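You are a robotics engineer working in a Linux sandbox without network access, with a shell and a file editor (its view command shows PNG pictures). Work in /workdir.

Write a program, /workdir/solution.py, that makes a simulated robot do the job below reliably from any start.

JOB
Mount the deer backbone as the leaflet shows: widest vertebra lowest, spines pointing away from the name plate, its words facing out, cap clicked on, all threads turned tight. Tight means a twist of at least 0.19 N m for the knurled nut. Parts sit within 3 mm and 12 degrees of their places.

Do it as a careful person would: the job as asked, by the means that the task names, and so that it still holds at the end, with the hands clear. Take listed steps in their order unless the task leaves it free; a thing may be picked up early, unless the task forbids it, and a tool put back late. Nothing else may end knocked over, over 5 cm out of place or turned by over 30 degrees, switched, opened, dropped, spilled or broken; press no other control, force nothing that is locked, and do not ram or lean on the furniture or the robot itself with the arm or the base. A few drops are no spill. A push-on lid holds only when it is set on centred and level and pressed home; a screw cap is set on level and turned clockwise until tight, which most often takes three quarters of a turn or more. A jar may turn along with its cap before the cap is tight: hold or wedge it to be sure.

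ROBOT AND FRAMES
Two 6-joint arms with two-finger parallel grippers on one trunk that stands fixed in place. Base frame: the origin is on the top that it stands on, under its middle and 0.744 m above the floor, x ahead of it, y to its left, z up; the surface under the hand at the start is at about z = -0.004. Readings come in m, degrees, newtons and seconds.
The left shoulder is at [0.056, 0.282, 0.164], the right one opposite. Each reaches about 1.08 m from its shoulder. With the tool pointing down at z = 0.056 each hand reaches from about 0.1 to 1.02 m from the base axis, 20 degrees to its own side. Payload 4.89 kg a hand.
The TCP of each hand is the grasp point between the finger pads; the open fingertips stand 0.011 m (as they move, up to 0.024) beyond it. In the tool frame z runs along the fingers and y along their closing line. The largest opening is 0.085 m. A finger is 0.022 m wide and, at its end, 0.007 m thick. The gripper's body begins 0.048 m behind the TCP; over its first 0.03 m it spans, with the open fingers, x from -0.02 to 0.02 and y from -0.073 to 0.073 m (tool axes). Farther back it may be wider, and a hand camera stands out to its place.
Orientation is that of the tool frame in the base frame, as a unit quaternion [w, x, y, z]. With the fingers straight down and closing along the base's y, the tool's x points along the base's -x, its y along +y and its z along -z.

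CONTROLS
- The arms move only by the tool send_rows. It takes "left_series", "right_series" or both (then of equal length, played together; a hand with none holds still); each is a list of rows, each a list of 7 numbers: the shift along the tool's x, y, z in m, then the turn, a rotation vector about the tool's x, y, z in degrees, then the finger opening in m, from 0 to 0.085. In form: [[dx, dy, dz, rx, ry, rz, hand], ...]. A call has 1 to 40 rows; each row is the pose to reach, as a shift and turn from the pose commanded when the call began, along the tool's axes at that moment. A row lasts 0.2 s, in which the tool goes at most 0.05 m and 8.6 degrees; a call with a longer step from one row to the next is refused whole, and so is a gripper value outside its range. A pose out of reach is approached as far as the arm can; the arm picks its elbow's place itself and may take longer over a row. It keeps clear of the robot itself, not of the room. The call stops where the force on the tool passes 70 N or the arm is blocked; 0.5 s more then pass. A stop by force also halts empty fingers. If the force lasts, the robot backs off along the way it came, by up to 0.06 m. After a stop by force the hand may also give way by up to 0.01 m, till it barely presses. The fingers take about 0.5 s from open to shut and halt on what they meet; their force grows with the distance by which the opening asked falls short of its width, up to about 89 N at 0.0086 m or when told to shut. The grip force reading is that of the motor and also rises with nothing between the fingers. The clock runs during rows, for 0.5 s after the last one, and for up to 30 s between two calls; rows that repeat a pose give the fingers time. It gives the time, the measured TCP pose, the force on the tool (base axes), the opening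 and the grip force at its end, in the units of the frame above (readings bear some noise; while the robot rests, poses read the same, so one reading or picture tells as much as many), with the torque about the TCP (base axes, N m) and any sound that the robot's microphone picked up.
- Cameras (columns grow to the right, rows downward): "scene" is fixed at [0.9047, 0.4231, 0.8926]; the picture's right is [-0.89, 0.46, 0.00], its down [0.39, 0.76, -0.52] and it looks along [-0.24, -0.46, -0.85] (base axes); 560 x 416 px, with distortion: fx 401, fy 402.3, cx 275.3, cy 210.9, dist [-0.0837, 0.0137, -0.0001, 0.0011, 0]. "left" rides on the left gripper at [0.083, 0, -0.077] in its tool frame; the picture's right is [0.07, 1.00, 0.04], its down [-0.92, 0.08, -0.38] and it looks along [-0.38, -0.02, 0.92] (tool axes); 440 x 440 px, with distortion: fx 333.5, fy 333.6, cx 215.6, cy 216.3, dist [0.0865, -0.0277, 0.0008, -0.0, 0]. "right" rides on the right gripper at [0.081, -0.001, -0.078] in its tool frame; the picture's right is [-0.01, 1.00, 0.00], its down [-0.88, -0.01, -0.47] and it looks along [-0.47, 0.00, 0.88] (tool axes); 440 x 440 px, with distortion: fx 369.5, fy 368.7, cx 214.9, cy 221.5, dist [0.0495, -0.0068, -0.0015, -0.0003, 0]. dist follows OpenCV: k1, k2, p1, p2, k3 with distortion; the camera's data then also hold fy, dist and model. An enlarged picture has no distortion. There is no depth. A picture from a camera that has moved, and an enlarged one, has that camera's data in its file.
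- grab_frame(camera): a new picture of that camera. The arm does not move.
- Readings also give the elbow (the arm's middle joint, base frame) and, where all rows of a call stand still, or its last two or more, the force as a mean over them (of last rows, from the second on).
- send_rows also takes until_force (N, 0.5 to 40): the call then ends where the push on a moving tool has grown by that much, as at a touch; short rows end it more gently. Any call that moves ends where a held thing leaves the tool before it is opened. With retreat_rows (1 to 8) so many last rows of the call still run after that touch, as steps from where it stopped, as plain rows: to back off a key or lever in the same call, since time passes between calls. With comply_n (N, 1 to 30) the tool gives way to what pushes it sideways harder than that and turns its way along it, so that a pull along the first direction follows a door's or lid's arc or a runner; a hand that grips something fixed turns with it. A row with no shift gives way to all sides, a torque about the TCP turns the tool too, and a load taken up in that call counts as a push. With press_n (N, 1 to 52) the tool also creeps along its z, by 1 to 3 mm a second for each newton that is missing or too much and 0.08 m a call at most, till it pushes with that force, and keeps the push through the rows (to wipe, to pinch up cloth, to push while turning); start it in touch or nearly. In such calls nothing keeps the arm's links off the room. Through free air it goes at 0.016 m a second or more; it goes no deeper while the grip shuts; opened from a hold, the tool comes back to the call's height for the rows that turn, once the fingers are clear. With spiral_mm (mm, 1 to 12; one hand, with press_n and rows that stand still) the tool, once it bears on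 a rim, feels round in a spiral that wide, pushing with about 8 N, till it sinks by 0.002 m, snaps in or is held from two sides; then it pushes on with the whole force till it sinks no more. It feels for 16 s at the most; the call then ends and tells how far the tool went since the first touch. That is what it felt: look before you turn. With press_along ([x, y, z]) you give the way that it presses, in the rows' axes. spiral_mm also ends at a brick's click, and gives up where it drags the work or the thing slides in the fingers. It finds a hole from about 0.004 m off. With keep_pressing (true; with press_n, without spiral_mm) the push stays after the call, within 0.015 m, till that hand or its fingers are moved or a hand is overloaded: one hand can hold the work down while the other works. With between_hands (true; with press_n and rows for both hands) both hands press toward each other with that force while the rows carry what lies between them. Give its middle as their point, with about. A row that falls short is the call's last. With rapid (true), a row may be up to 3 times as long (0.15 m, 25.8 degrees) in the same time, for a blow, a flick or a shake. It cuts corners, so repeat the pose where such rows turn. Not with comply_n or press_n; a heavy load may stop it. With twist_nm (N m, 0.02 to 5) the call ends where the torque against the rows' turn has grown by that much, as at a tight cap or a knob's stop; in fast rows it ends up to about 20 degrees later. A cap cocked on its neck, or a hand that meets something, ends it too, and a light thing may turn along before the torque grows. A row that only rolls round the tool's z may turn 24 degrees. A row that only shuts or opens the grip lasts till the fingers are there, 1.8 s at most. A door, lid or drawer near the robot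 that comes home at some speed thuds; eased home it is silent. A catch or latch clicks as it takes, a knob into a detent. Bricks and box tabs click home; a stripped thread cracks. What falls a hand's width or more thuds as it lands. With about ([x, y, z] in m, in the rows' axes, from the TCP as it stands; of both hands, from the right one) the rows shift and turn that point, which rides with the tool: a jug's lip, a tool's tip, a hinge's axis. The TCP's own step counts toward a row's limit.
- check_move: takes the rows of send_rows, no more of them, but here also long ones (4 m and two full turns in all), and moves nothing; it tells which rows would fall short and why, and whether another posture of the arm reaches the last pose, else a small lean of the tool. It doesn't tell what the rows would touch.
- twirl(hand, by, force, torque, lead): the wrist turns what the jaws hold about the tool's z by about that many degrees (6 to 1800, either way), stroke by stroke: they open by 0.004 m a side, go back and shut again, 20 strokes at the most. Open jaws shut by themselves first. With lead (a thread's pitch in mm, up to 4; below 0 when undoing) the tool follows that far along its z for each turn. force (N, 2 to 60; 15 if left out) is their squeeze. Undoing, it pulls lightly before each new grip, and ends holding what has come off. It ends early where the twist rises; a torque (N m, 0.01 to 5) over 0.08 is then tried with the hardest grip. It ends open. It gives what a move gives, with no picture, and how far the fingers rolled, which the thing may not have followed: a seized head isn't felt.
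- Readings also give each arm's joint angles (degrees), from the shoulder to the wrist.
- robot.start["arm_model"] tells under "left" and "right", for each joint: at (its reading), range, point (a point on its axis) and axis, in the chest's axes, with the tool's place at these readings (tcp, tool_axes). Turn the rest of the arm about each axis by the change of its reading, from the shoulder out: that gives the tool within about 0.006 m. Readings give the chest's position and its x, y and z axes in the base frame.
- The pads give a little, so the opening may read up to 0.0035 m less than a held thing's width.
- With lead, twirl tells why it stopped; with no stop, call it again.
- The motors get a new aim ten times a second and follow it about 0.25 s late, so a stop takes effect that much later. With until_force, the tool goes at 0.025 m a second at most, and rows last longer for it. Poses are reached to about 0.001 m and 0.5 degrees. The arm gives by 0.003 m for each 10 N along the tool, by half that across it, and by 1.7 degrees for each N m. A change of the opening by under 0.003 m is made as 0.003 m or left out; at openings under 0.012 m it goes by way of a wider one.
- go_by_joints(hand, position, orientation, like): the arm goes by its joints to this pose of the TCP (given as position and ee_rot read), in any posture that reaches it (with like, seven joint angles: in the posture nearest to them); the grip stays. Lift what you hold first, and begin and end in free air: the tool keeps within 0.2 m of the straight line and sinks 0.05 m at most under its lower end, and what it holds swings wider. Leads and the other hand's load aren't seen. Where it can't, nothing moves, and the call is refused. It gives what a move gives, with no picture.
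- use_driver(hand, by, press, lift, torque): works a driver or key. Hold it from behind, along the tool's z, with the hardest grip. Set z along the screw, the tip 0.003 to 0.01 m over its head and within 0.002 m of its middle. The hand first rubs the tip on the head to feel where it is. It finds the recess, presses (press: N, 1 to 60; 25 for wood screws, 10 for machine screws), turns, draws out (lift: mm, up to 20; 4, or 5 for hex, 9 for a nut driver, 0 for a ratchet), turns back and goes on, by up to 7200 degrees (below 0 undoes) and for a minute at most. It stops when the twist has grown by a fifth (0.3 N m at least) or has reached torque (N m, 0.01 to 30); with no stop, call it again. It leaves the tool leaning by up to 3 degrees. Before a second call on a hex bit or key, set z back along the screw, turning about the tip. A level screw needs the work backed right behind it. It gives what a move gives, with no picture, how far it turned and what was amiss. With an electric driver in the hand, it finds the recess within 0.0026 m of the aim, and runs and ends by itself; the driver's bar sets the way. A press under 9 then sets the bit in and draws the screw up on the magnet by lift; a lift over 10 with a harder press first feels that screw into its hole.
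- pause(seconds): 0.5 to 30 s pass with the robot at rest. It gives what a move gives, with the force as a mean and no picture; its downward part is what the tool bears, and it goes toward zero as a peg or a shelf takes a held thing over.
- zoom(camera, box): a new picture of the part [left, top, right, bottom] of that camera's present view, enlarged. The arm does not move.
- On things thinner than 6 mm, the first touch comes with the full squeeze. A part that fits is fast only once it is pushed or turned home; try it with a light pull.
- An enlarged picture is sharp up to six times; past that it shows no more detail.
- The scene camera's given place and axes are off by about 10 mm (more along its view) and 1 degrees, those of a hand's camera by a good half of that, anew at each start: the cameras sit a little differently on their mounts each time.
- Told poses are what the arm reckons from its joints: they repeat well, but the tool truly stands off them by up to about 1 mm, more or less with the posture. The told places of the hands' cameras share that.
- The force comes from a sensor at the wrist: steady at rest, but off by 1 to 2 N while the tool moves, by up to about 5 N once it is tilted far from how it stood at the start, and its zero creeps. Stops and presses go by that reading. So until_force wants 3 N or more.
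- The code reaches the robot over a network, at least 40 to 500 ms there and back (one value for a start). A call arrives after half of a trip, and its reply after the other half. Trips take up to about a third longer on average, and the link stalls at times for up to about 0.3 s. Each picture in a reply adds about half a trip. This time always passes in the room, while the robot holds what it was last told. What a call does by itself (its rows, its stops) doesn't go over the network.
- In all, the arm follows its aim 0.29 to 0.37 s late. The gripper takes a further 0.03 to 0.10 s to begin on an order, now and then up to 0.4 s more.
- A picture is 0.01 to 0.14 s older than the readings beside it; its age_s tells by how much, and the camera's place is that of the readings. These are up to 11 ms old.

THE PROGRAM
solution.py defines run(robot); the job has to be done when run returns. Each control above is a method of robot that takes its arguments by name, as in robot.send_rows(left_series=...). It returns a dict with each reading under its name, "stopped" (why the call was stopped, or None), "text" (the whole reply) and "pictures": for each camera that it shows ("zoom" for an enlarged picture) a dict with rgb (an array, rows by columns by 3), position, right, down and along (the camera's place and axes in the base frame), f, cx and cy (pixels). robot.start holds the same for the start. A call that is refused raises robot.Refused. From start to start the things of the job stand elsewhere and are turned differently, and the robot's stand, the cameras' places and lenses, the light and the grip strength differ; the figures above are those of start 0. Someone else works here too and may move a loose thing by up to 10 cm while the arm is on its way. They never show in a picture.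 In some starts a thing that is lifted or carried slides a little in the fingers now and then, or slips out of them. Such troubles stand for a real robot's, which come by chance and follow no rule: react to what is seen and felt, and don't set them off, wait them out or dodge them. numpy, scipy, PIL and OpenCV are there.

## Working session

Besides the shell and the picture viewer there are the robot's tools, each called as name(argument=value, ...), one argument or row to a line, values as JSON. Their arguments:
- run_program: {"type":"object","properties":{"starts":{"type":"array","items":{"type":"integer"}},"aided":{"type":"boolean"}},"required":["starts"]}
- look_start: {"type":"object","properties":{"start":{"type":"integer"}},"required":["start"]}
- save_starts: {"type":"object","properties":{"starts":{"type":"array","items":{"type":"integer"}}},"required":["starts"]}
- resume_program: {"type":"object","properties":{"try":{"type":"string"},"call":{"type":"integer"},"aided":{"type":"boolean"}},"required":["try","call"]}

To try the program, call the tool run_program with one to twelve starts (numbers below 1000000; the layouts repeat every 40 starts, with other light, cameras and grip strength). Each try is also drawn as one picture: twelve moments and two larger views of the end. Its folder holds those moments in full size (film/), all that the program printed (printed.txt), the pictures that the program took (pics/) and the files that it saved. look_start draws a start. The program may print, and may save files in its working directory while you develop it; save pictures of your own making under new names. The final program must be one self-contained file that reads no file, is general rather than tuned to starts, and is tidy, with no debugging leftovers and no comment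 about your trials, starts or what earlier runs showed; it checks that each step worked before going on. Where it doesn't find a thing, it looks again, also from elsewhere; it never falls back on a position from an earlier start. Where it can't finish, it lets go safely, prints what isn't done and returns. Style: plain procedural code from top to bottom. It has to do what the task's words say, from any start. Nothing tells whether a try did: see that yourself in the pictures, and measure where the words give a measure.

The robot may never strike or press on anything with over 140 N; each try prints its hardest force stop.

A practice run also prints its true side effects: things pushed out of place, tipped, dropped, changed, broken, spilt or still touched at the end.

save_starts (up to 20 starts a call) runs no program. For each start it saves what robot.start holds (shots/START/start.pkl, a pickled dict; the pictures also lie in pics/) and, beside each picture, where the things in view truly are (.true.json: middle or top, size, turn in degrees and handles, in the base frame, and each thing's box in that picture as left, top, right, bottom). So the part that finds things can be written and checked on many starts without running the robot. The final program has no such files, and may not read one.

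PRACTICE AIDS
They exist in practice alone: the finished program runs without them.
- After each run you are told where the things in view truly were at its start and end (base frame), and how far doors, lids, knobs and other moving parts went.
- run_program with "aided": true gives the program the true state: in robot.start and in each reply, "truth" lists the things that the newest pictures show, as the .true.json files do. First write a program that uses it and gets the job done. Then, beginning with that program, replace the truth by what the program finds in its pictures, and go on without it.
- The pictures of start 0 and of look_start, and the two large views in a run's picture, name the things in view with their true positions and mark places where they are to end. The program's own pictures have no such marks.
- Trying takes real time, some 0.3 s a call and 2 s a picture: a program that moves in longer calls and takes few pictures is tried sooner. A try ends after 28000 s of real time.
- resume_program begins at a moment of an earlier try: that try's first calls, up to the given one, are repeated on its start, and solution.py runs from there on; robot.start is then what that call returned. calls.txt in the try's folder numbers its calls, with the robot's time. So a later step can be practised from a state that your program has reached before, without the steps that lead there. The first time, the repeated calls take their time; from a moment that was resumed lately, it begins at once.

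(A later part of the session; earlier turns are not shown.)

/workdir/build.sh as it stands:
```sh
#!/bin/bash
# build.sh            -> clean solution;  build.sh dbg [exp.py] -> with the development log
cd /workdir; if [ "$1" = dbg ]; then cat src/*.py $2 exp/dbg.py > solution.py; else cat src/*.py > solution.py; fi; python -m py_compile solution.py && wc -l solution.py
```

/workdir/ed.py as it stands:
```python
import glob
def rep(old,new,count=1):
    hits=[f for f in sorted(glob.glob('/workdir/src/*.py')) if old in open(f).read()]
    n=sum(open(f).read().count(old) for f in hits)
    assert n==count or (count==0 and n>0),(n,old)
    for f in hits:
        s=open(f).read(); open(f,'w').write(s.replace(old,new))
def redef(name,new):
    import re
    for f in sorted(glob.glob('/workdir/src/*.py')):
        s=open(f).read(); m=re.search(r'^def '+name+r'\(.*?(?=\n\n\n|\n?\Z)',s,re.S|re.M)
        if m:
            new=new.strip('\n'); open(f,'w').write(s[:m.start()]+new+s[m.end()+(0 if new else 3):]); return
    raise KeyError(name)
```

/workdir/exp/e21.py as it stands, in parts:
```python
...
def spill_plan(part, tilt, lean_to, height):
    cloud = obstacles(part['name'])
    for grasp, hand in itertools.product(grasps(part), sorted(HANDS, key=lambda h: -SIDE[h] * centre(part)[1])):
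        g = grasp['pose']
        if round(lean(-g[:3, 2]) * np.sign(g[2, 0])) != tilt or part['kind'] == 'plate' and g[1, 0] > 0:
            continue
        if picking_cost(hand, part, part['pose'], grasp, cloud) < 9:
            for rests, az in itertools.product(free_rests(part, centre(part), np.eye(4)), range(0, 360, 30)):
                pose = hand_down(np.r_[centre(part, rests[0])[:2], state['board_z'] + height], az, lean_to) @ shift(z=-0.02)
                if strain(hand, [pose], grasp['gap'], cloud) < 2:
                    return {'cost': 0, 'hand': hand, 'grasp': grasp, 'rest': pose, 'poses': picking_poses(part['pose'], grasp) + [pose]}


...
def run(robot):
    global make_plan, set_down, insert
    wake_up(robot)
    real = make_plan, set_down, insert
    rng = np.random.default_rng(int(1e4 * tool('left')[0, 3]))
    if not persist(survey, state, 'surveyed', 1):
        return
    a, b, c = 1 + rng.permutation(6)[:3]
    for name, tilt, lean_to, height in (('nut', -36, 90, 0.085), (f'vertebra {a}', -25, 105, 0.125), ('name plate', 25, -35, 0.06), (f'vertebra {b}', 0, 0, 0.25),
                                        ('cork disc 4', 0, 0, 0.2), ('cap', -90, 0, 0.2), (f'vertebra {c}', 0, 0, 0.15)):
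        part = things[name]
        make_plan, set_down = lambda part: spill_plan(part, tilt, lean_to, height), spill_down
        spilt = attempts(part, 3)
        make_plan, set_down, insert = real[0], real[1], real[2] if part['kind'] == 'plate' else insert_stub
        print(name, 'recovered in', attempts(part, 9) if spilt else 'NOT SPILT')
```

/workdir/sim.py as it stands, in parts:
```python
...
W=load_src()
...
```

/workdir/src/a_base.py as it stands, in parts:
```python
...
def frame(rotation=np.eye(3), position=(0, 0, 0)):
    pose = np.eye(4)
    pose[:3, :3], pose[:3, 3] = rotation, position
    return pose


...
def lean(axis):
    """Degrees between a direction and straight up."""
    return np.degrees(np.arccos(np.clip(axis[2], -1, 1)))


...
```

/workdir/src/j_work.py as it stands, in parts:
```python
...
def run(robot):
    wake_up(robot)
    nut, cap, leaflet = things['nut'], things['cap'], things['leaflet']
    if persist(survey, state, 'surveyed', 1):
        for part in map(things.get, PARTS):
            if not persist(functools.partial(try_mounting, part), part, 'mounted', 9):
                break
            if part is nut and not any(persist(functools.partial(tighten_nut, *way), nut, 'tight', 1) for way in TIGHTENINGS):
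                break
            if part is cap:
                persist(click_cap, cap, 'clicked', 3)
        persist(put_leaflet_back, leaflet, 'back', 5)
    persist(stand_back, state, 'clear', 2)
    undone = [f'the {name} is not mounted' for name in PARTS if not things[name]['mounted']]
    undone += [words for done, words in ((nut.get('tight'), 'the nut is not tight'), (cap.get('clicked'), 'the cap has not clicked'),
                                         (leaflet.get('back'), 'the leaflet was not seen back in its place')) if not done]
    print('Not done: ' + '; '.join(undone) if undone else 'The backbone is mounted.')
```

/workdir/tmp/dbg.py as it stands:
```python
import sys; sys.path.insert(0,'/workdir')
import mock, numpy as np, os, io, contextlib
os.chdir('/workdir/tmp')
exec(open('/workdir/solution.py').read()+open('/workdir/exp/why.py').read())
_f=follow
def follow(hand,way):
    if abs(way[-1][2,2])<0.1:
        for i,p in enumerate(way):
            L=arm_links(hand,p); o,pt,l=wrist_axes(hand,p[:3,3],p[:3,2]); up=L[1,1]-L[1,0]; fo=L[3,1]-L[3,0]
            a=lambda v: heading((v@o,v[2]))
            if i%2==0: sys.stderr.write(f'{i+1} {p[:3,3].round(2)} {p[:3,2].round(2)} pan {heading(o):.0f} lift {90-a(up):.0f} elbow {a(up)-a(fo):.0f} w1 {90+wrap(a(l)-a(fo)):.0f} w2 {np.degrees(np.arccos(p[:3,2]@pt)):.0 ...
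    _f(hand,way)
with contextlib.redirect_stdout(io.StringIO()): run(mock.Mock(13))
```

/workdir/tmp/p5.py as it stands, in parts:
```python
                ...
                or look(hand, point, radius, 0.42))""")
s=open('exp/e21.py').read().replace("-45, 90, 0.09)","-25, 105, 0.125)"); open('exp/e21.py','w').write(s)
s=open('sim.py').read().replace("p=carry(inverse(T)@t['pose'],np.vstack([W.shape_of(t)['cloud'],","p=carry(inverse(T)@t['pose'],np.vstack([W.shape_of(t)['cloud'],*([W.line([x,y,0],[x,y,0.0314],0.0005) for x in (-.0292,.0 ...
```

```bash
cd /workdir && cat src/g_survey.py src/i_leaflet.py
```

```text
# ---------------------------------------------------------------- getting to know the place

STACK = [name for number in range(1, 7) for name in (f'vertebra {number}', f'cork disc {number}')][:-1] + ['nut']
PARTS = STACK + ['cap', 'name plate']


def wake_up(robot):
    start = robot.start
    state.clear()
    state.update(robot=robot, read={key: value for key, value in start.items() if key.startswith(HANDS)},
                 board_z=0.005, scale=1.0, load=dict.fromkeys(HANDS), lens={}, mount={}, correction={}, stand_z={}, heard='')
    state['shoulder'] = {hand: np.add(start['chest position'], start['arm_model'][hand]['point'][0]) for hand in HANDS}
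    state['aim'] = {hand: tool(hand) for hand in HANDS}
    state['gap'] = dict.fromkeys(HANDS, WIDE_OPEN)
    for hand in HANDS:
        state['lens'][hand] = start['pictures'].get(hand) or call('grab_frame', camera=hand)['pictures'][hand]
        state['mount'][hand] = inverse(tool(hand)) @ told_camera(state['lens'][hand])
        state['correction'][hand] = np.eye(4)
    things.clear()
    for name in PARTS + ['stand', 'holder', 'board', 'leaflet']:
        add_thing(name)


def add_thing(name):
    word = name.split()[0]
    things[name] = {'name': name, 'kind': {'vertebra': 'bone', 'cork': 'disc', 'name': 'plate'}.get(word, word),
                    'rank': len(things) // 2, 'pose': None, 'mounted': False, 'failed': [], 'movable': ['leaflet']}
    return things[name]


def lose(thing, last=None):
    """Forget where a thing is, but for its last pose, which tells where to look first."""
    if last is not None or thing['pose'] is not None:
        thing['last'] = thing['pose'] if last is None else last
    for other in things.values():
        if other is thing or other['mounted'] and thing['kind'] == 'stand':
            other['pose'] = None


def note(found):
    """Give the places of what was recognised to the things that fit, unless something else is known to be there."""
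    news, found = False, [entry for entry in found if entry[0] > RECOGNISED[entry[1]['kind']]]
    for _, model, pose in sorted(found, key=lambda entry: 0.15 * (entry[1]['kind'] in ROUND) - entry[0]):
        kind, point = model['kind'], centre(model, pose)
        there = {other['kind'] for other in placed('leaflet') if not other['mounted']
                 and cloud_distance(cloud_of(other, other['pose'])[:, [0, 1, 3, 3]], balls([point * [1, 1, 0]], 0)) < 0.009}
        fitting = [thing for thing in things.values() if thing['kind'] == kind and not thing['mounted']
                   and (thing['rank'] == model['rank'] if kind == 'bone' else thing['pose'] is None)]
        if fitting and there <= {'stand', 'pedestal', {'plate': 'holder', 'holder': 'plate'}.get(kind)}:
            put(fitting[0], pose)
            news = True
            if kind == 'disc' and 'pedestal' not in there:
                add_thing(f'pedestal {len(things)}')['pose'] = upright(pose[:3, 3])
    return news


def put(thing, pose):
    """Note a thing's pose. The stand takes along what is on it; a round thing that leans is rolled till its x is level."""
    if thing['kind'] == 'stand':
        for part, place in riders(pose):
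            part['pose'] = place
    elif thing['kind'] in ROUND and 1 < lean(pose[:3, 2]) < 179:
        level = unit(cross(EZ, pose[:3, 2]))
        pose = frame(np.column_stack([level, cross(pose[:3, 2], level), pose[:3, 2]]), pose[:3, 3])
    thing['pose'] = pose


def riders(stand_pose):
    """The mounted parts, with their poses."""
    return [(part, stand_pose @ seat(part)) for part in things.values() if part['mounted']]


def seat(part):
    """Where a part belongs, in the stand's frame."""
    if part['kind'] == 'plate':
        return shift(0, SLOT_Y * state['scale'], SLOT_FLOOR * state['scale'])
    if part['kind'] == 'cap':
        return shift(z=(ROD_TOP - CAP_LOOSE) * state['scale'])
    return shift(z=COLLAR_TOP * state['scale'] + sum(size(things[name])[2] for name in STACK[:STACK.index(part['name'])]))


def rod_tip():
    return carry(things['stand']['pose'], [0, 0, ROD_TOP * state['scale']])


def overview():
    """Find the board and the leaflet from high above, with the upper arms drawn back."""
    views = []
    for swerve in (15, -15, 45):
        for hand in HANDS:
            swing = SIDE[hand] * heading(wrist_axes(hand, tool(hand)[:3, 3], -EZ)[0])
            place = waiting_pose(hand, swing, 0.4)[:3, 3] + 0.07 * EX
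            slide(hand, hand_down(place, SIDE[hand] * (90 - swerve)))
            views.append(take(hand))
        things['board']['pose'] = find_board(views)
        if things['board']['pose'] is not None:
            things['leaflet']['pose'] = find_leaflet(views)
        if things['leaflet']['pose'] is not None:
            return views
    raise Trouble('the board and the leaflet were not both found')


def scan(view, point, wanted):
    """Enlarge what strikes the eye in this view near the point, and note what it turns out to be."""
    stand, bearers = things['stand'], [{'plate': 'holder', 'disc': 'pedestal'}.get(thing['kind']) for thing in wanted]
    tried, fruitless = [], 0
    while fruitless < 6 and any(thing['pose'] is None for thing in wanted):
        pixels = spots(view, unexplained(view, [thing['name'] for thing in placed() if thing['kind'] in bearers]))
        fresh = [spot for spot in on_level(view, pixels, state['board_z'] + 0.015)
                 if np.linalg.norm(spot - point) < 0.3 and all(np.linalg.norm(spot - other) > 0.012 for other in tried)]
        if not fresh:
            break
        kinds, radius, spot = ['bone', 'disc', 'nut', 'cap', 'plate', 'holder'], 0.075, fresh[0]
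        if stand['pose'] is None:
            kinds, radius, spot = ['stand'], 0.11, max(fresh[:30], key=lambda spot: matches(
                stand, resting_poses(stand, view, project(view, spot)), view, 0.03, 2 * MM)[0][0])
        close = take(view['hand'], spot, radius)
        fruitless += not note(recognise(kinds, close, project(close, spot)))
        tried.append(spot)


def lookouts(wanted):
    """Where to look for these things: point, distance, slants and azimuths of the camera.

    The name plate stands on its edge, so it is known only from the side of its words.
    """
    board, plate, holder = things['board']['pose'], things['name plate'], things['holder']
    thirds = sorted((carry(board, [x, 0, 0]) for x in (0, -0.28, 0.28)), key=lambda point: -point[1])
    lasts = [np.r_[thing['last'][:2, 3], state['board_z']] for thing in wanted if 'last' in thing]
    swerves = np.arange(-30, 31, 15)
    if wanted[-1] is plate and 'last' in plate:
        yield lasts[-1], 0.38, (28, 20), heading(-plate['last'][:3, 1]) + swerves
    for point in lasts + (thirds[1:2] if things['stand']['pose'] is None else []) + thirds:
        yield point, 0.48, (0, 15, 30), range(0, 360, 20)
    for side in (-90, 90):
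        if plate['pose'] is None and holder['pose'] is not None:
            yield centre(holder), 0.38, (28, 20), heading(holder['pose'][:3, 0]) + side + swerves
    for point, azimuth in itertools.product(lasts + thirds, (180, 90, 270, 0)):
        yield point, 0.42, (28, 18), azimuth + swerves


def search(*names):
    """Look for these things, from ever new places, till all are found. Gives the views."""
    wanted, views = [things[name] for name in names], []
    for point, distance, slants, azimuths in lookouts(wanted):
        if all(thing['pose'] is not None for thing in wanted):
            break
        for hand in sorted(HANDS, key=lambda hand: hand not in state['stand_z']):
            state['gap'][hand] = WIDE_OPEN
            view = look(hand, point, None, distance, slants, azimuths)
            if view:
                views.append(view)
                scan(view, point, wanted)
                break
    missing = [thing['name'] for thing in wanted if thing['pose'] is None]
    if missing:
        raise Trouble('not found: ' + ', '.join(missing))
    return views


def calibrate(hand):
    """Look at the stand from all round. That tells where the hand's camera truly sits and, the first time, the scale."""
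    stand, first = things['stand'], not state['stand_z']
    tip, foot, before = rod_tip(), stand['pose'][:3, 3] + 0.02 * EZ, (state['correction'][hand], state['scale'])

    def adjust(views, reach):
        pose, support = fit(stand, stand['pose'], views, (0.01, 0.01, 0.01, 0, 0, 2), reach, riders(stand['pose']), [hand], 0.02 * first)
        put(stand, pose)
        return np.median(support)

    state['gap'][hand] = WIDE_OPEN
    wide, close, support = [], [], 0.0
    for roll, tilts in ((-125, (0, -18, 18)), (-35, (-20, 20, 0)), (55, (0, 18, -18)), (145, (20, -20, 0))):
        azimuth = heading(rolled_pose(hand, tip + 0.05 * EZ, -EZ, roll)[:3, 0])
        if travel(hand, [viewpoint(hand, tip, 0.16, 21 - 0.6 * tilt, azimuth + swerve, tilt)
                         for tilt in tilts for swerve in (0, -20, 20, -40, 40)], 0.015):
            wide += [take(hand), take(hand, foot, 0.09)]
            close.append(take(hand, tip - 0.015 * EZ, 0.03))
    if len(close) >= 3:
        adjust(wide, 0.02)
        adjust(wide, 0.004)
        for azimuth in (60, 180, 300):
            close += filter(None, [look(hand, foot, 0.1, 0.3, (35, 25), range(azimuth - 45, azimuth + 46, 15))])
        adjust(wide + close, 0.006)
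        support = adjust(wide + close, 0.0)
    if support < SEEN:
        state['correction'][hand], state['scale'] = before
        lose(stand)
        raise Trouble('the stand could not be measured')
    state['stand_z'][hand] = stand['pose'][2, 3]
    if first:
        state['board_z'] = things['board']['pose'][2, 3] = stand['pose'][2, 3]


def survey():
    """Find everything. The discs next to the stand are to be used first, while the stack is still low."""
    views = overview()
    for hand in HANDS * 2:
        try:
            views += search('stand')
            calibrate(hand)
            break
        except Trouble as trouble:
            print('Trying again:', trouble)
    else:
        raise Trouble('the stand could not be measured')
    things['board']['pose'] = refit_board(views, 0.02)
    views = [view for view in views + search(*PARTS) if view['hand'] == hand]
    things['board']['pose'] = refit_board(views, 0.01)
    pose = find_leaflet(views, things['leaflet']['pose'])
    things['leaflet']['pose'] = things['leaflet']['home'] = things['leaflet']['pose'] if pose is None else pose
    discs = [thing for thing in placed() if thing['kind'] == 'disc']
    for disc, pose in zip(discs, sorted((disc['pose'] for disc in discs), key=lambda pose: apart(pose, things['stand']['pose'])[0])):
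        disc['pose'] = pose
    state['surveyed'] = True


def refit_board(views, reach):
    board = things['board']
    pose, support = fit(board, board['pose'], [green_patch(view) for view in views], (reach, reach, 0, 0, 0, 100 * reach), reach)
    return pose if support.max() > SEEN else board['pose']


# ---------------------------------------------------------------- the leaflet, which may stand in an arm's way

def leaflet_path(goal):
    start = things['leaflet']['pose']
    swing, count = wrap(heading(goal[:3, 0]) - heading(start[:3, 0])), 2 + int(apart(start, goal)[0] / 0.025)
    return [upright(start[:3, 3] * (1 - s) + goal[:3, 3] * s, heading(start[:3, 0]) + swing * s) for s in np.linspace(0, 1, count)]


def leaflet_room(pose, cloud):
    """How far the leaflet, with the foot plate behind it, keeps from the board and from everything else."""
    corners = rectangle(0.42, 0.193, 0, 0.0965)
    foot = carry(pose, np.vstack([line(a, b, 0.02) for a, b in zip(corners, np.roll(corners, 1, 0))]))
    rim = carry(pose, line([-0.21, 0.15, 0.263], [0.21, 0.15, 0.263], 0.02))
    return min(beyond_board(foot).min(), cloud_distance(balls(np.vstack([foot, rim]), 0.0), cloud))


def leaflet_grips(path):
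    """Ways to take the leaflet along the path by its top edge: hand, grasp, the tool's poses and the room taken."""
    rest = obstacles('leaflet')
    scenes = [np.vstack([rest, cloud_of(things['leaflet'], pose)]) for pose in path]
    holds = sorted(itertools.product((0, 0.06, -0.06, 0.12, -0.12, 0.18, -0.18), (0, 20, 40, -20)),
                   key=lambda hold: abs(hold[0]) + abs(hold[1]) / 400)
    for room, (x, tilt), hand, azimuth in itertools.product((0.012, 0.004), holds, HANDS, (0, 180)):
        grasp = shift(x, 0.15, 0.263) @ turn(EX, -30) @ hand_down((0, 0, 0), azimuth, tilt) @ shift(z=0.004)
        poses = [pose @ grasp for pose in path] + [pose @ grasp @ shift(z=-0.05) for pose in (path[0], path[-1])]
        if all(clearance(hand, pose, 0.04, scene) > room for pose, scene in zip(poses, scenes + [scenes[0], scenes[-1]])):
            if any(waiting_places(OTHER[hand], poses, np.vstack(scenes), 0.04)):
                yield hand, grasp, poses, np.vstack(scenes)


def measure_leaflet():
    """Look at the leaflet's two lower corners."""
    leaflet, views = things['leaflet'], []
    for x in (-0.15, 0.15):
        point, front = carry(leaflet['pose'], [x, 0.03, 0.05]), heading(-leaflet['pose'][:3, 1])
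        for hand in sorted(HANDS, key=lambda hand: hand not in state['stand_z']):
            state['gap'][hand] = WIDE_OPEN
            view = look(hand, point, None, 0.55, (15, 30, 42), front + np.arange(-80, 81, 20))
            if view:
                views.append(view)
                break
    pose = find_leaflet(views, leaflet['pose']) if views else None
    if pose is None:
        raise Trouble('the leaflet is not where it was')
    leaflet['pose'] = pose


def move_leaflet(goal):
    """Slide the leaflet to the goal by its top edge."""
    leaflet = things['leaflet']
    path = leaflet_path(goal)
    for hand, grasp, poses, sweep in leaflet_grips(path):
        state['gap'][hand] = 0.04
        if go(hand, path[0] @ grasp @ shift(z=-0.05), poses, sweep):
            break
    else:
        raise Trouble('there is no free way to the leaflet')
    try:
        if slide(hand, path[0] @ grasp, 0.005, until_force=4)['stopped']:
            raise Trouble('the fingers met something on their way to the leaflet')
        set_gap(hand, 0.0)
        way = [state['aim'][hand]] + [shift(z=3 * MM) @ pose @ grasp for pose in path] + [path[-1] @ grasp]
        play(hand, [pose for a, b in itertools.pairwise(way) for pose in between(hand, a, b, 0.013)])
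        pose = tool(hand) @ inverse(grasp)
        leaflet['pose'] = upright([*pose[:2, 3], goal[2, 3]], heading(pose[:3, 0]))
    finally:
        set_gap(hand, 0.04)
        slide(hand, state['aim'][hand] @ shift(z=-0.05), 0.02)
        measure_leaflet()


def leaflet_refuge(plan):
    """A place behind the board where the leaflet is out of this plan's way and hinders the rest least; else None."""
    leaflet, board, cloud = things['leaflet'], things['board']['pose'], obstacles('leaflet')
    later = [mounting_plan(part, part['pose'], {}) for part in placed() if part['name'] in PARTS and not part['mounted']]
    yaw = heading(leaflet['home'][:3, 0])
    yaws = yaw, yaw + wrap(2 * (heading(board[:3, 0]) - yaw)) / 2
    least, options = min(0.01, leaflet_room(leaflet['pose'], cloud) - 2 * MM), []
    for x, y, yaw in itertools.product(np.arange(-0.2, 0.29, 0.04), (-0.06, -0.04, -0.02, 0, 0.02), yaws):
        pose = upright(carry(upright(leaflet['home'][:3, 3], yaws[1]), [x, y, 0]), yaw)
        if (leaflet_room(pose, cloud) > 0.012 and not hinders(pose, plan['hand'], plan['poses'])
                and all(leaflet_room(step, cloud) > least for step in leaflet_path(pose))):
            nearby = [pose @ shift(*offset) for offset in ring(0.015, 0, 4)]
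            hindrance = [np.mean([hinders(near, each['hand'], each['poses']) for near in nearby]) for each in [plan] + later if each]
            if hindrance[0] < 0.3:
                options.append((3 * hindrance[0] + sum(hindrance) + apart(pose, leaflet['pose'])[0], pose))
    for _, pose in sorted(options, key=lambda option: option[0])[:8]:
        if any(leaflet_grips(leaflet_path(pose))):
            return pose
    return None
```

```bash
cd /workdir && python - <<'E'
s=open('exp/e21.py').read()
s=s.replace("""        if round(lean(-g[:3, 2]) * np.sign(g[2, 0])) != tilt or part['kind'] == 'plate' and g[1, 0] > 0:""","""        if round(lean(-g[:3, 2]) * np.sign(g[2, 0])) not in np.atleast_1d(tilt) or part['kind'] == 'plate' and g[1, 0] > 0:""")
s=s.replace("cloud) < 9:","cloud) < 14:").replace("cloud) < 2:","cloud) < 2.9:")
s=s.replace("(f'vertebra {a}', -25, 105, 0.125)","(f'vertebra {a}', (-45, -40), 92, 0.10)")
open('exp/e21.py','w').write(s)
E
PYTHONPATH=. python - <<'E'
from ed import *
rep("part, 'mounted', 9)","part, 'mounted', 14)")
E
export OMP_NUM_THREADS=1
(EXP=/workdir/exp/e21.py OR=1 timeout 500 python sim.py 4 > tmp/o4.txt 2>&1 &) ; EXP=/workdir/exp/e21.py OR=1 timeout 500 python sim.py 10 > tmp/o10.txt 2>&1; sleep 5; cut -c1-150 tmp/o4.txt tmp/o10.txt | uniq -c
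```

```text
      1   Trouble: the nut lies the other way up
      2   Trouble: no hand can take the nut where it lies
      1 nut recovered in NOT SPILT
      3   Trouble: no hand can take the vertebra 1 where it lies
      1 vertebra 1 recovered in NOT SPILT
      1   SIM released plate from 0.061 up [0. 1. 0.]
      1   SIM released plate from 0.014 up [-0. -1. -0.]
      1 name plate recovered in 2
      1   SIM released bone from 0.3348 up [-0. -0.  1.]
      1   SIM released bone from -0.0 up [ 0. -0.  1.]
      1 vertebra 6 recovered in 1
      1   SIM released disc from 0.2895 up [ 0. -0.  1.]
      1   SIM released disc from 0.0 up [-0.  0.  1.]
      1 cork disc 4 recovered in 1
      1   SIM released cap from 0.2844 up [ 0. -1.  0.]
      1   SIM released cap from -0.0 up [ 0. -1.  0.]
      1 cap recovered in 1
      1   SIM released bone from 0.2373 up [-0. -0.  1.]
      1   SIM leaflet at [0.06 0.  ]
      1   SIM released bone from -0.0 up [-0. -0.  1.]
      1   SIM released bone from 0.0 up [ 0. -0.  1.]
      1 vertebra 3 recovered in 3
      1 t 488.59999999999974 calls 315 views 123 cpu 35
      1 START 4 sim time 489 calls 192 pics 123 cpu 34.8 on 1 leaflet [0.06 0.  ]
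      1   Trouble: the nut lies the other way up
      2   Trouble: no hand can take the nut where it lies
      1 nut recovered in NOT SPILT
      1   SIM released bone from 0.0867 up [-0.  0. -1.]
      1   SIM released bone from -0.0 up [ 0.  0. -1.]
      1   SIM released bone from 0.0 up [-0.  1. -0.]
      1   SIM released bone from 0.0 up [-0.  0.  1.]
      1   SIM released bone from 0.0 up [ 0. -0.  1.]
      1 vertebra 2 recovered in 4
      1   SIM released plate from 0.0611 up [-0.  1. -0.]
      1   SIM leaflet at [0.2  0.01]
      1   SIM released plate from 0.0141 up [-0. -1.  0.]
      1 name plate recovered in 3
      1   SIM released bone from 0.337 up [ 0. -0.  1.]
      1   SIM released bone from -0.0 up [-0.  0.  1.]
      1 vertebra 1 recovered in 1
      1   SIM released disc from 0.2895 up [0. 0. 1.]
      1   SIM released disc from 0.0 up [ 0. -0.  1.]
      1 cork disc 4 recovered in 1
      1   SIM released cap from 0.2844 up [ 0. -1. -0.]
      1   SIM released cap from -0.0 up [ 0. -1.  0.]
      1 cap recovered in 1
      3   Trouble: no hand can take the vertebra 4 where it lies
      1 vertebra 4 recovered in NOT SPILT
      1 t 594.5999999999988 calls 355 views 131 cpu 49
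      1 START 10 sim time 595 calls 224 pics 131 cpu 48.5 on 1 leaflet [0.2  0.01]
```

```bash
cd /workdir && sed -n 60,200p sim.py | grep -n "OR\b\|oracle\|def fit\|def ofit" ; grep -n "environ.get('OR')" -A22 sim.py | cut -c1-260
```

```text
23:                    if t['kind']=='plate' and np.hypot(loc[0,3],loc[1,3]-W.SLOT_Y*k)<0.002: low=loc[2,3]-W.SLOT_FLOOR*k
47:            os.environ.get('OR') or print('  SIM mounted',t['kind'],t['rank'] if t['kind']=='bone' else '',(loc[:3,3]*1000).round(1),W.turn_vector(loc).round(1),'t',round(self.t)); t['on']=True
128:def oracle(S,m):
132:    def fit(thing,guess,views,doubt,reach=0,others=(),calibrate=(),scale_doubt=0):
106:            os.environ.get('OR') or print('  SIM mounted',t['kind'],t['rank'] if t['kind']=='bone' else '',(loc[:3,3]*1000).round(1),W.turn_vector(loc).round(1),'t',round(self.t)); t['on']=True
107-            if t['kind'] in ('bone','disc'): t['pose']=stand@shift(z=self.stack); self.stack+=W.size(t)[2]
108-            if t['kind']=='nut': t['pose']=stand@shift(z=self.stack+0.006)
109-        else:
110-            R=t['pose'][:3,:3]; c=W.centre(t); z=R[:,2]*np.sign(R[2,2]); side=W.unit(EZ-R[2,2]*R[:,2])
111-            up={'plate':z if z[2]>0.997 else R[:,1]*np.sign(R[2,1]),'cap':side}.get(t['kind'],side if z[2]<0.2 else z)
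112-            t['pose']=shift(*c)@turn(W.unit(np.cross(up,EZ)),W.lean(up))@shift(*-c)@t['pose']
113-            low=W.cloud_of(t,t['pose'])[:,2].min()-W.state['board_z']; t['pose']=shift(z=-low)@t['pose']; print('  SIM released',t['kind'],'from',round(low,4),'up',t['pose'][2,:3].round(1))
114-    def zoom(self,camera,box=None):
115-        self.pics+=1; self.t+=0.4; p=dict(self.start['pictures'][camera]); n=p['rgb'].shape[0]
116-        if box is None: box=[0,0,n,n]; key=camera
117-        else: key='zoom'
118-        if min(box)<0 or max(box)>n: raise self.Refused(f'box {box}')
119-        m=n/(box[2]-box[0]); C=self.T[camera]@self.mount[camera]
120-        p.update(right=C[:3,0],down=C[:3,1],along=C[:3,2],position=C[:3,3],f=p['f']*m,cx=(p['cx']+.5-box[0])*m-.5,cy=(p['cy']+.5-box[1])*m-.5)
121-        im=self.render(C@self.err[camera],2*p['f'],2*p['cx']+.5,2*p['cy']+.5,2*n)
122-        im=cv2.GaussianBlur(cv2.resize(im,(n,n),interpolation=cv2.INTER_AREA),(0,0),0.8)
123-        p['rgb']=np.clip(im+self.rng.normal(0,2,im.shape),0,255).astype(np.uint8)
124-        return dict(pictures={key:p},stopped=None)
125-    def render(self,C,f,cx,cy,n):
126-        im=np.empty((n,n,3),np.float32); im[:]=(150,110,50); Z=np.full((n,n),9,np.float32); B=inverse(C); light=B[:3,:3]@W.unit(np.array([0.4,0.3,1]))
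127-        u=((np.arange(n)-cx)/f).astype(np.float32); v=((np.arange(n)-cy)/f).astype(np.float32)
128-        def paint(polys,planes,cols):
--
208:        if os.environ.get('OR'): oracle(S,m)
209-        os.makedirs(f'/workdir/tmp/s{s}',exist_ok=True); os.chdir(f'/workdir/tmp/s{s}'); os.system('rm -f noway*')
210-        try: S.run(m)
211-        finally: print('START',s,'sim time',round(m.t),'calls',m.n,'pics',m.pics,'cpu',round(time.time()-t,1),'on',sum(bool(t.get('on')) for t in m.w),'leaflet',np.round(W.apart(m.by['leaflet']['pose'],m.home),3))
```

```bash
cd /workdir && sed -n 186,204p sim.py | cut -c1-300
```

```text
    m.w=w; m.by={t['kind']:t for t in w}; print('  MIX',a,b,c,'stand',(st['pose'][:2,3]*1000).round(),round(W.heading((inverse(F)@st['pose'])[:3,0]))); return m
def oracle(S,m):
    m.render=lambda C,f,cx,cy,n: np.zeros((8,8,3),np.float32)
    S.develop=lambda v: dict(v,open=np.ones(v['rgb'].shape[:2],bool))
    parts=[t for t in m.w if t['kind'] not in ('board','leaflet','pedestal')]
    def fit(thing,guess,views,doubt,reach=0,others=(),calibrate=(),scale_doubt=0):
        if calibrate: S.state['scale']=W.state['scale']
        F=views[0]['tool'] if S.DBG['stack'][-1]=='measure_hold' else np.eye(4)
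        t=min((t for t in m.w if t['kind']==thing['kind']),key=lambda t:np.linalg.norm(t['pose'][:3,3]-(F@guess)[:3,3]))
        p=inverse(F)@t['pose']
        if thing['kind'] in S.ROUND: p=W.frame(guess[:3,:3],p[:3,3])
        return (p,np.full(len(views),0.8)) if W.apart(p,guess)[0]<0.02 else (guess,np.full(len(views),0.1))
    S.fit=fit; S.matches=lambda th,g,*a:[(0.5,g[0])]
    S.find_board=S.refit_board=lambda *a: m.by['board']['pose'].copy(); S.find_leaflet=lambda *a: m.by['leaflet']['pose'].copy()
    S.unexplained=lambda v,but:[t['pose'][:3,3] for t in S.placed(*but)]
    S.spots=lambda v,known:np.array([p for p in (S.project(v,W.centre(t)*[1,1,0]) for t in parts if all(np.linalg.norm(t['pose'][:3,3]-k)>0.001 for k in known)) if (p>20).all() and (p<420).all()]).reshape(-1,2)
    S.recognise=lambda kinds,v,px,reach=0.03:[(0.8,dict(kind=t['kind'],rank=t.get('rank',0)),t['pose'].copy()) for t in parts if t['kind'] in kinds and not t.get('on') and np.linalg.norm((S.on_level(v,px,S.state['board_z'])-W.centre(t))[:2])<reach+0.01]
if __name__=='__main__':
    os.chdir('/workdir/tmp')
```

```bash
cd /workdir && python - <<'E'
s=open('sim.py').read()
s=s.replace("""        if thing['kind'] in S.ROUND: p=W.frame(guess[:3,:3],p[:3,3])
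""","""        if thing['kind'] in ('nut','bone') and p[:3,2]@guess[:3,2]<0: return guess,np.full(len(views),0.45)
        if thing['kind'] in S.ROUND: p=W.frame(guess[:3,:3],p[:3,3])
""")
open('sim.py','w').write(s)
E
export OMP_NUM_THREADS=1
(EXP=/workdir/exp/e21.py OR=1 timeout 500 python sim.py 4 > tmp/o4.txt 2>&1 &) ; EXP=/workdir/exp/e21.py OR=1 timeout 500 python sim.py 10 > tmp/o10.txt 2>&1; sleep 15; cut -c1-150 tmp/o4.txt tmp/o10.txt | grep -v SIM | uniq -c; ./build.sh dbg exp/e21.py
```

```text
      1 nut recovered in 3
      3   Trouble: no hand can take the vertebra 1 where it lies
      1 vertebra 1 recovered in NOT SPILT
      1 name plate recovered in 2
      1 vertebra 6 recovered in 1
      1 cork disc 4 recovered in 1
      1 cap recovered in 1
      1 vertebra 3 recovered in 3
      1 t 584.7999999999987 calls 369 views 137 cpu 52
      1 START 4 sim time 585 calls 232 pics 137 cpu 52.0 on 1 leaflet [0.06 0.  ]
      1 nut recovered in 3
      1 vertebra 2 recovered in 4
      1 name plate recovered in 3
      1 vertebra 1 recovered in 1
      1 cork disc 4 recovered in 1
      1 cap recovered in 1
      3   Trouble: no hand can take the vertebra 4 where it lies
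      1 vertebra 4 recovered in NOT SPILT
      1 t 699.349999999998 calls 410 views 145 cpu 71
      1 START 10 sim time 700 calls 265 pics 145 cpu 70.2 on 1 leaflet [0.2  0.01]
2271 solution.py
```

run_program(
  starts=[4,10,1,6],
  aided=true,
)

```text
start 4: the program ran to its end; ended at 827 s after 451 calls; force stops 0; side effects: none; picture: runs/021_start4/film.png
truly, at the start (base frame, m): slate specimen stand middle [0.47, -0.07, 0.123], turned 103.0 degrees; loin vertebra middle [0.54, -0.424, 0.014], turned 50.0 degrees; cork disc middle [0.576, 0.169, 0.01], turned 93.0 degrees; loin vertebra middle [0.618, -0.178, 0.014], turned 132.0 degrees; cork disc middle [0.573, 0.235, 0.01], turned 113.0 degrees; loin vertebra middle [0.367, -0.181, 0.013], turned 27.0 degrees; cork disc middle [0.57, 0.294, 0.01], turned 93.0 degrees; loin vertebra middle [0.648, -0.407, 0.009], turned 72.0 degrees; cork disc middle [0.506, 0.165, 0.01], turned 97.0 degrees; loin vertebra middle [0.448, -0.311, 0.012], turned 7.0 degrees; cork disc middle [0.505, 0.226, 0.01], turned -68.0 degrees; loin vertebra middle [0.613, 0.012, 0.012], turned 27.0 degrees; name plate middle [0.58, 0.073, 0.016], turned -87.0 degrees; knurled nut middle [0.431, 0.13, 0.006], turned -163.0 degrees; acorn cap middle [0.511, 0.336, 0.007], turned -80.0 degrees; backbone project board middle [0.48, -0.052, 0.0], turned 93.0 degrees
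truly, at the end (base frame, m): slate specimen stand middle [0.47, -0.07, 0.123], turned 103.0 degrees; loin vertebra middle [0.54, -0.424, 0.014], turned 50.0 degrees; cork disc middle [0.576, 0.169, 0.01], turned 93.0 degrees; loin vertebra middle [0.618, -0.178, 0.014], turned 132.0 degrees; cork disc middle [0.42, 0.215, 0.002], turned -58.0 degrees; loin vertebra middle [0.408, -0.19, 0.013], turned 0.0 degrees; cork disc middle [0.57, 0.294, 0.01], turned 93.0 degrees; loin vertebra middle [0.648, -0.407, 0.009], turned 72.0 degrees; cork disc middle [0.506, 0.165, 0.01], turned 97.0 degrees; loin vertebra middle [0.448, -0.311, 0.012], turned 7.0 degrees; cork disc middle [0.505, 0.226, 0.01], turned -68.0 degrees; loin vertebra middle [0.552, 0.108, 0.012], turned 2.0 degrees; name plate middle [0.377, 0.263, 0.001], turned 139.0 degrees; knurled nut middle [0.39, 0.144, 0.006], turned 93.0 degrees; acorn cap middle [0.419, 0.244, 0.007], turned -28.0 degrees; backbone project board middle [0.48, -0.052, 0.0], turned 93.0 degrees
  Trouble: the nut lies the other way up
nut recovered in 4
  Trouble: no hand can take the vertebra 1 where it lies
  Trouble: no hand can take the vertebra 1 where it lies
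  Trouble: no hand can take the vertebra 1 where it lies
vertebra 1 recovered in NOT SPILT
  Trouble: the fingers did not close on the name plate properly
  Trouble: the fingers did not close on the name plate properly
  Trouble: the fingers did not close on the name plate properly
  Trouble: the fingers did not close on the name plate properly
  Trouble: the fingers did not close on the name plate properly
  Trouble: the fingers did not close on the name plate properly
  Trouble: the fingers did not close on the name plate properly
  Trouble: the fingers did not close on the name plate properly
  Trouble: stopped in row 3 (left hand): the held thing left the tool; 
name plate recovered in None
vertebra 6 recovered in 1
cork disc 4 recovered in 1
  Trouble: there is no room for the fingers round the cap
  Trouble: there is no room for the fingers round the cap
  Trouble: there is no room for the fingers round the cap
cap recovered in 4
vertebra 3 recovered in 1
t 826.7 calls 451 views 168 cpu 175

start 10: the program ran to its end; ended at 916 s after 458 calls; force stops 0; side effects: none; picture: runs/021_start10/film.png
truly, at the start (base frame, m): slate specimen stand middle [0.566, -0.117, 0.128], turned 13.0 degrees; loin vertebra middle [0.607, -0.497, 0.019], turned 12.0 degrees; cork disc middle [0.602, 0.11, 0.015], turned 90.0 degrees; loin vertebra middle [0.676, -0.281, 0.018], turned -157.0 degrees; cork disc middle [0.593, 0.177, 0.015], turned -81.0 degrees; loin vertebra middle [0.514, -0.272, 0.018], turned 109.0 degrees; cork disc middle [0.584, 0.24, 0.015], turned -100.0 degrees; loin vertebra middle [0.413, -0.293, 0.017], turned 19.0 degrees; cork disc middle [0.532, 0.105, 0.015], turned -51.0 degrees; loin vertebra middle [0.665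, -0.387, 0.017], turned -71.0 degrees; cork disc middle [0.527, 0.167, 0.015], turned 105.0 degrees; loin vertebra middle [0.672, -0.197, 0.016], turned 175.0 degrees; name plate middle [0.633, 0.02, 0.02], turned -71.0 degrees; knurled nut middle [0.41, -0.002, 0.011], turned -132.0 degrees; acorn cap middle [0.553, 0.193, 0.011], turned 88.0 degrees; backbone project board middle [0.527, -0.12, 0.004], turned 98.0 degrees
truly, at the end (base frame, m): slate specimen stand middle [0.566, -0.117, 0.128], turned 13.0 degrees; loin vertebra middle [0.607, -0.497, 0.019], turned 12.0 degrees; cork disc middle [0.602, 0.11, 0.015], turned 90.0 degrees; loin vertebra middle [0.377, 0.178, 0.018], turned -66.0 degrees; cork disc middle [0.504, 0.037, 0.007], turned -7.0 degrees; loin vertebra middle [0.514, -0.272, 0.018], turned 109.0 degrees; cork disc middle [0.584, 0.24, 0.015], turned -100.0 degrees; loin vertebra middle [0.479, -0.38, 0.017], turned 1.0 degrees; cork disc middle [0.532, 0.105, 0.015], turned -51.0 degrees; loin vertebra middle [0.665, -0.387, 0.017], turned -71.0 degrees; cork disc middle [0.527, 0.167, 0.015], turned 105.0 degrees; loin vertebra middle [0.672, -0.197, 0.016], turned 175.0 degrees; name plate middle [0.442, 0.147, 0.02], turned 57.0 degrees; knurled nut middle [0.425, 0.026, 0.011], turned 78.0 degrees; acorn cap middle [0.557, 0.186, 0.011], turned -83.0 degrees; backbone project board middle [0.527, -0.12, 0.004], turned 98.0 degrees
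  Trouble: the nut lies the other way up
  Trouble: the nut did not come along
  Trouble: the nut did not come along
nut recovered in 6
vertebra 2 recovered in 1
  Trouble: the name plate is not where it was
  Trouble: the fingers did not close on the name plate properly
  Trouble: the fingers did not close on the name plate properly
  Trouble: the fingers did not close on the name plate properly
  Trouble: no hand can take the name plate where it lies
  Trouble: the name plate is not where it was
  Trouble: no hand can take the name plate where it lies
name plate recovered in None
  Trouble: no hand can take the vertebra 1 where it lies
  Trouble: no hand can take the vertebra 1 where it lies
  Trouble: no hand can take the vertebra 1 where it lies
vertebra 1 recovered in NOT SPILT
cork disc 4 recovered in 1
cap recovered in 1
vertebra 4 recovered in 1
t 915.8 calls 458 views 193 cpu 198

start 1: the program ran to its end; ended at 1944 s after 887 calls; force stops 0; side effects: bone vertebra5 was dropped, not set down; picture: runs/021_start1/film.png
truly, at the start (base frame, m): slate specimen stand middle [0.334, -0.078, 0.125], turned 73.0 degrees; loin vertebra middle [0.614, -0.31, 0.014], turned 79.0 degrees; cork disc middle [0.385, 0.223, 0.01], turned 144.0 degrees; loin vertebra middle [0.65, -0.108, 0.014], turned 11.0 degrees; cork disc middle [0.352, 0.276, 0.01], turned -67.0 degrees; loin vertebra middle [0.398, -0.226, 0.013], turned -149.0 degrees; cork disc middle [0.311, 0.327, 0.01], turned -39.0 degrees; loin vertebra middle [0.56, -0.153, 0.013], turned -75.0 degrees; cork disc middle [0.327, 0.182, 0.01], turned -41.0 degrees; loin vertebra middle [0.718, -0.236, 0.012], turned 21.0 degrees; cork disc middle [0.293, 0.237, 0.01],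 turned -52.0 degrees; loin vertebra middle [0.57, 0.025, 0.012], turned -74.0 degrees; name plate middle [0.439, 0.164, 0.015], turned -63.0 degrees; knurled nut middle [0.35, 0.371, 0.0], turned -18.0 degrees; acorn cap middle [0.256, 0.322, 0.007], turned -69.0 degrees; backbone project board middle [0.416, -0.022, -0.001], turned 124.0 degrees
truly, at the end (base frame, m): slate specimen stand middle [0.334, -0.078, 0.125], turned 73.0 degrees; loin vertebra middle [0.191, 0.137, 0.014], turned 61.0 degrees; loin vertebra middle [0.65, -0.108, 0.014], turned 11.0 degrees; cork disc middle [0.499, 0.029, 0.002], turned 163.0 degrees; loin vertebra middle [0.398, -0.226, 0.013], turned -149.0 degrees; cork disc middle [0.311, 0.327, 0.01], turned -39.0 degrees; loin vertebra middle [0.56, -0.153, 0.013], turned -75.0 degrees; cork disc middle [0.327, 0.182, 0.01], turned -41.0 degrees; loin vertebra middle [0.718, -0.236, 0.012], turned 21.0 degrees; cork disc middle [0.293, 0.237, 0.01], turned -52.0 degrees; loin vertebra middle [0.501, -0.035, 0.029], turned -2.0 degrees; name plate middle [0.325, 0.079, 0.001], turned 117.0 degrees; knurled nut middle [0.35, 0.371, 0.0], turned -18.0 degrees
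  Trouble: no hand can take the nut where it lies
  Trouble: no hand can take the nut where it lies
  Trouble: no hand can take the nut where it lies
nut recovered in NOT SPILT
vertebra 1 recovered in 1
  Trouble: stopped in row 6 (left hand): the held thing left the tool; 
  Trouble: the fingers did not close on the name plate properly
  Trouble: the fingers did not close on the name plate properly
  Trouble: the fingers did not close on the name plate properly
  Trouble: the fingers did not close on the name plate properly
  Trouble: the name plate did not come along
  Trouble: the fingers did not close on the name plate properly
  Trouble: the name plate did not come along
name plate recovered in None
  Trouble: the vertebra 6 is not where it was
  Trouble: the vertebra 6 is not where it was
  Trouble: the vertebra 6 is not where it was
  Trouble: the vertebra 6 is not where it was
  Trouble: the vertebra 6 is not where it was
  Trouble: not found: vertebra 6
  Trouble: the vertebra 6 is not where it was
  Trouble: the vertebra 6 is not where it was
  Trouble: the vertebra 6 is not where it was
vertebra 6 recovered in None
cork disc 4 recovered in 1
  Trouble: the cap has moved
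  Trouble: the cap is not where it was
cap recovered in NOT SPILT
  Trouble: no hand can take the vertebra 5 where it lies
  Trouble: no hand can take the vertebra 5 where it lies
  Trouble: no hand can take the vertebra 5 where it lies
vertebra 5 recovered in NOT SPILT
t 1942.2 calls 887 views 615 cpu 803

start 6: the program ran to its end; ended at 974 s after 541 calls; force stops 0; side effects: none; picture: runs/021_start6/film.png
truly, at the start (base frame, m): slate specimen stand middle [0.398, -0.088, 0.136], turned -73.0 degrees; loin vertebra middle [0.611, -0.303, 0.023], turned -69.0 degrees; cork disc middle [0.343, 0.177, 0.019], turned -66.0 degrees; loin vertebra middle [0.631, -0.127, 0.023], turned 113.0 degrees; cork disc middle [0.302, 0.234, 0.019], turned 130.0 degrees; loin vertebra middle [0.52, -0.163, 0.022], turned 40.0 degrees; cork disc middle [0.265, 0.279, 0.019], turned -41.0 degrees; loin vertebra middle [0.46, -0.304, 0.022], turned 47.0 degrees; cork disc middle [0.289, 0.134, 0.019], turned 107.0 degrees; loin vertebra middle [0.718, -0.261, 0.021], turned 19.0 degrees; cork disc middle [0.246, 0.186, 0.019], turned 147.0 degrees; loin vertebra middle [0.49, 0.077, 0.021], turned -64.0 degrees; name plate middle [0.407, 0.104, 0.025], turned -51.0 degrees; knurled nut middle [0.246, 0.001, 0.016], turned -106.0 degrees; acorn cap middle [0.184, 0.229, 0.016], turned -162.0 degrees; backbone project board middle [0.401, -0.061, 0.009], turned 129.0 degrees
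truly, at the end (base frame, m): slate specimen stand middle [0.399, -0.088, 0.136], turned -72.0 degrees; loin vertebra middle [0.611, -0.303, 0.023], turned -69.0 degrees; cork disc middle [0.343, 0.177, 0.019], turned -66.0 degrees; loin vertebra middle [0.573, -0.104, 0.023], turned -9.0 degrees; cork disc middle [0.301, 0.06, 0.012], turned -14.0 degrees; loin vertebra middle [0.136, 0.134, 0.022], turned -118.0 degrees; cork disc middle [0.265, 0.279, 0.019], turned -41.0 degrees; loin vertebra middle [0.46, -0.304, 0.022], turned 47.0 degrees; cork disc middle [0.289, 0.134, 0.019], turned 107.0 degrees; loin vertebra middle [0.718, -0.261, 0.021], turned 19.0 degrees; cork disc middle [0.246, 0.186, 0.019], turned 147.0 degrees; loin vertebra middle [0.306, -0.001, 0.021], turned -9.0 degrees; name plate middle [0.363, 0.05, 0.01], turned 91.0 degrees; knurled nut middle [0.213, 0.041, 0.016], turned 97.0 degrees; acorn cap middle [0.181, 0.226, 0.016], turned 122.0 degrees; backbone project board middle [0.401, -0.062, 0.009], turned 129.0 degrees
  Trouble: the nut lies the other way up
  Trouble: the nut did not come along
nut recovered in 5
  Trouble: the vertebra 3 lies the other way up
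vertebra 3 recovered in 5
  Trouble: the name plate is not where it was
  Trouble: the fingers did not close on the name plate properly
  Trouble: the fingers did not close on the name plate properly
  Trouble: the fingers did not close on the name plate properly
  Trouble: the fingers did not close on the name plate properly
  Trouble: the fingers did not close on the name plate properly
  Trouble: the fingers did not close on the name plate properly
  Trouble: the fingers did not close on the name plate properly
  Trouble: the fingers did not close on the name plate properly
name plate recovered in None
vertebra 2 recovered in 1
cork disc 4 recovered in 1
cap recovered in 1
vertebra 6 recovered in 1
t 973.8 calls 541 views 196 cpu 199
```

```bash
cd /workdir && grep -n "TROUBLE" runs/021_start6/log.txt | uniq -f3 | cut -c1-120 | head -30; grep -n "pick_up" runs/021_start6/log.txt | grep "name plate" | cut -c1-200
```

```text
166:  157.6 c88      TROUBLE the nut lies the other way up
169:  160.2 c90    TROUBLE the nut lies the other way up
269:  257.1 c142     TROUBLE the nut did not come along
272:  259.8 c144   TROUBLE the nut did not come along
443:  404.0 c213     TROUBLE the vertebra 3 lies the other way up
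446:  406.6 c215   TROUBLE the vertebra 3 lies the other way up
705:  574.5 c302     TROUBLE the name plate is not where it was
706:  574.5 c302   TROUBLE the name plate is not where it was
762:  596.4 c316     TROUBLE the fingers did not close on the name plate properly
765:  599.3 c318   TROUBLE the fingers did not close on the name plate properly
810:  612.5 c327     TROUBLE the fingers did not close on the name plate properly
813:  615.4 c329   TROUBLE the fingers did not close on the name plate properly
858:  629.1 c338     TROUBLE the fingers did not close on the name plate properly
861:  632.0 c340   TROUBLE the fingers did not close on the name plate properly
906:  646.2 c349     TROUBLE the fingers did not close on the name plate properly
909:  649.1 c351   TROUBLE the fingers did not close on the name plate properly
954:  663.2 c360     TROUBLE the fingers did not close on the name plate properly
957:  666.1 c362   TROUBLE the fingers did not close on the name plate properly
1002:  680.3 c371     TROUBLE the fingers did not close on the name plate properly
1005:  683.2 c373   TROUBLE the fingers did not close on the name plate properly
1050:  697.4 c382     TROUBLE the fingers did not close on the name plate properly
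1053:  700.3 c384   TROUBLE the fingers did not close on the name plate properly
1098:  714.7 c393     TROUBLE the fingers did not close on the name plate properly
1101:  717.6 c395   TROUBLE the fingers did not close on the name plate properly
665:  548.0 c286   pick_up left name plate {pose=<0.0 5.0 34.6 y-90.0 l155.0> width=0.0591 gap=0.0721 cost=2.1000 final=False} view118
750:  586.2 c309   pick_up left name plate {pose=<-0.0 17.9 23.8 y-26.6 l90.0> width=0.0591 gap=0.0721 cost=3.5000 final=False} view128
798:  602.2 c320   pick_up left name plate {pose=<-0.0 17.9 23.8 y-26.6 l90.0> width=0.0591 gap=0.0721 cost=3.5000 final=False} view131
846:  618.5 c331   pick_up left name plate {pose=<-0.0 17.9 23.8 y-26.6 l90.0> width=0.0591 gap=0.0721 cost=3.5000 final=False} view134
894:  635.3 c342   pick_up left name plate {pose=<-0.0 17.9 23.8 y-26.6 l90.0> width=0.0591 gap=0.0721 cost=3.5000 final=False} view137
942:  652.4 c353   pick_up left name plate {pose=<-0.0 17.9 23.8 y-26.6 l90.0> width=0.0591 gap=0.0721 cost=3.5000 final=False} view140
990:  669.4 c364   pick_up left name plate {pose=<-0.0 17.9 23.8 y-26.6 l90.0> width=0.0591 gap=0.0721 cost=3.5000 final=False} view143
1038:  686.5 c375   pick_up left name plate {pose=<-0.0 17.9 23.8 y-26.6 l90.0> width=0.0591 gap=0.0721 cost=3.5000 final=False} view146
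1086:  703.6 c386   pick_up left name plate {pose=<-0.0 17.9 23.8 y-26.6 l90.0> width=0.0591 gap=0.0721 cost=3.5000 final=False} view149
```

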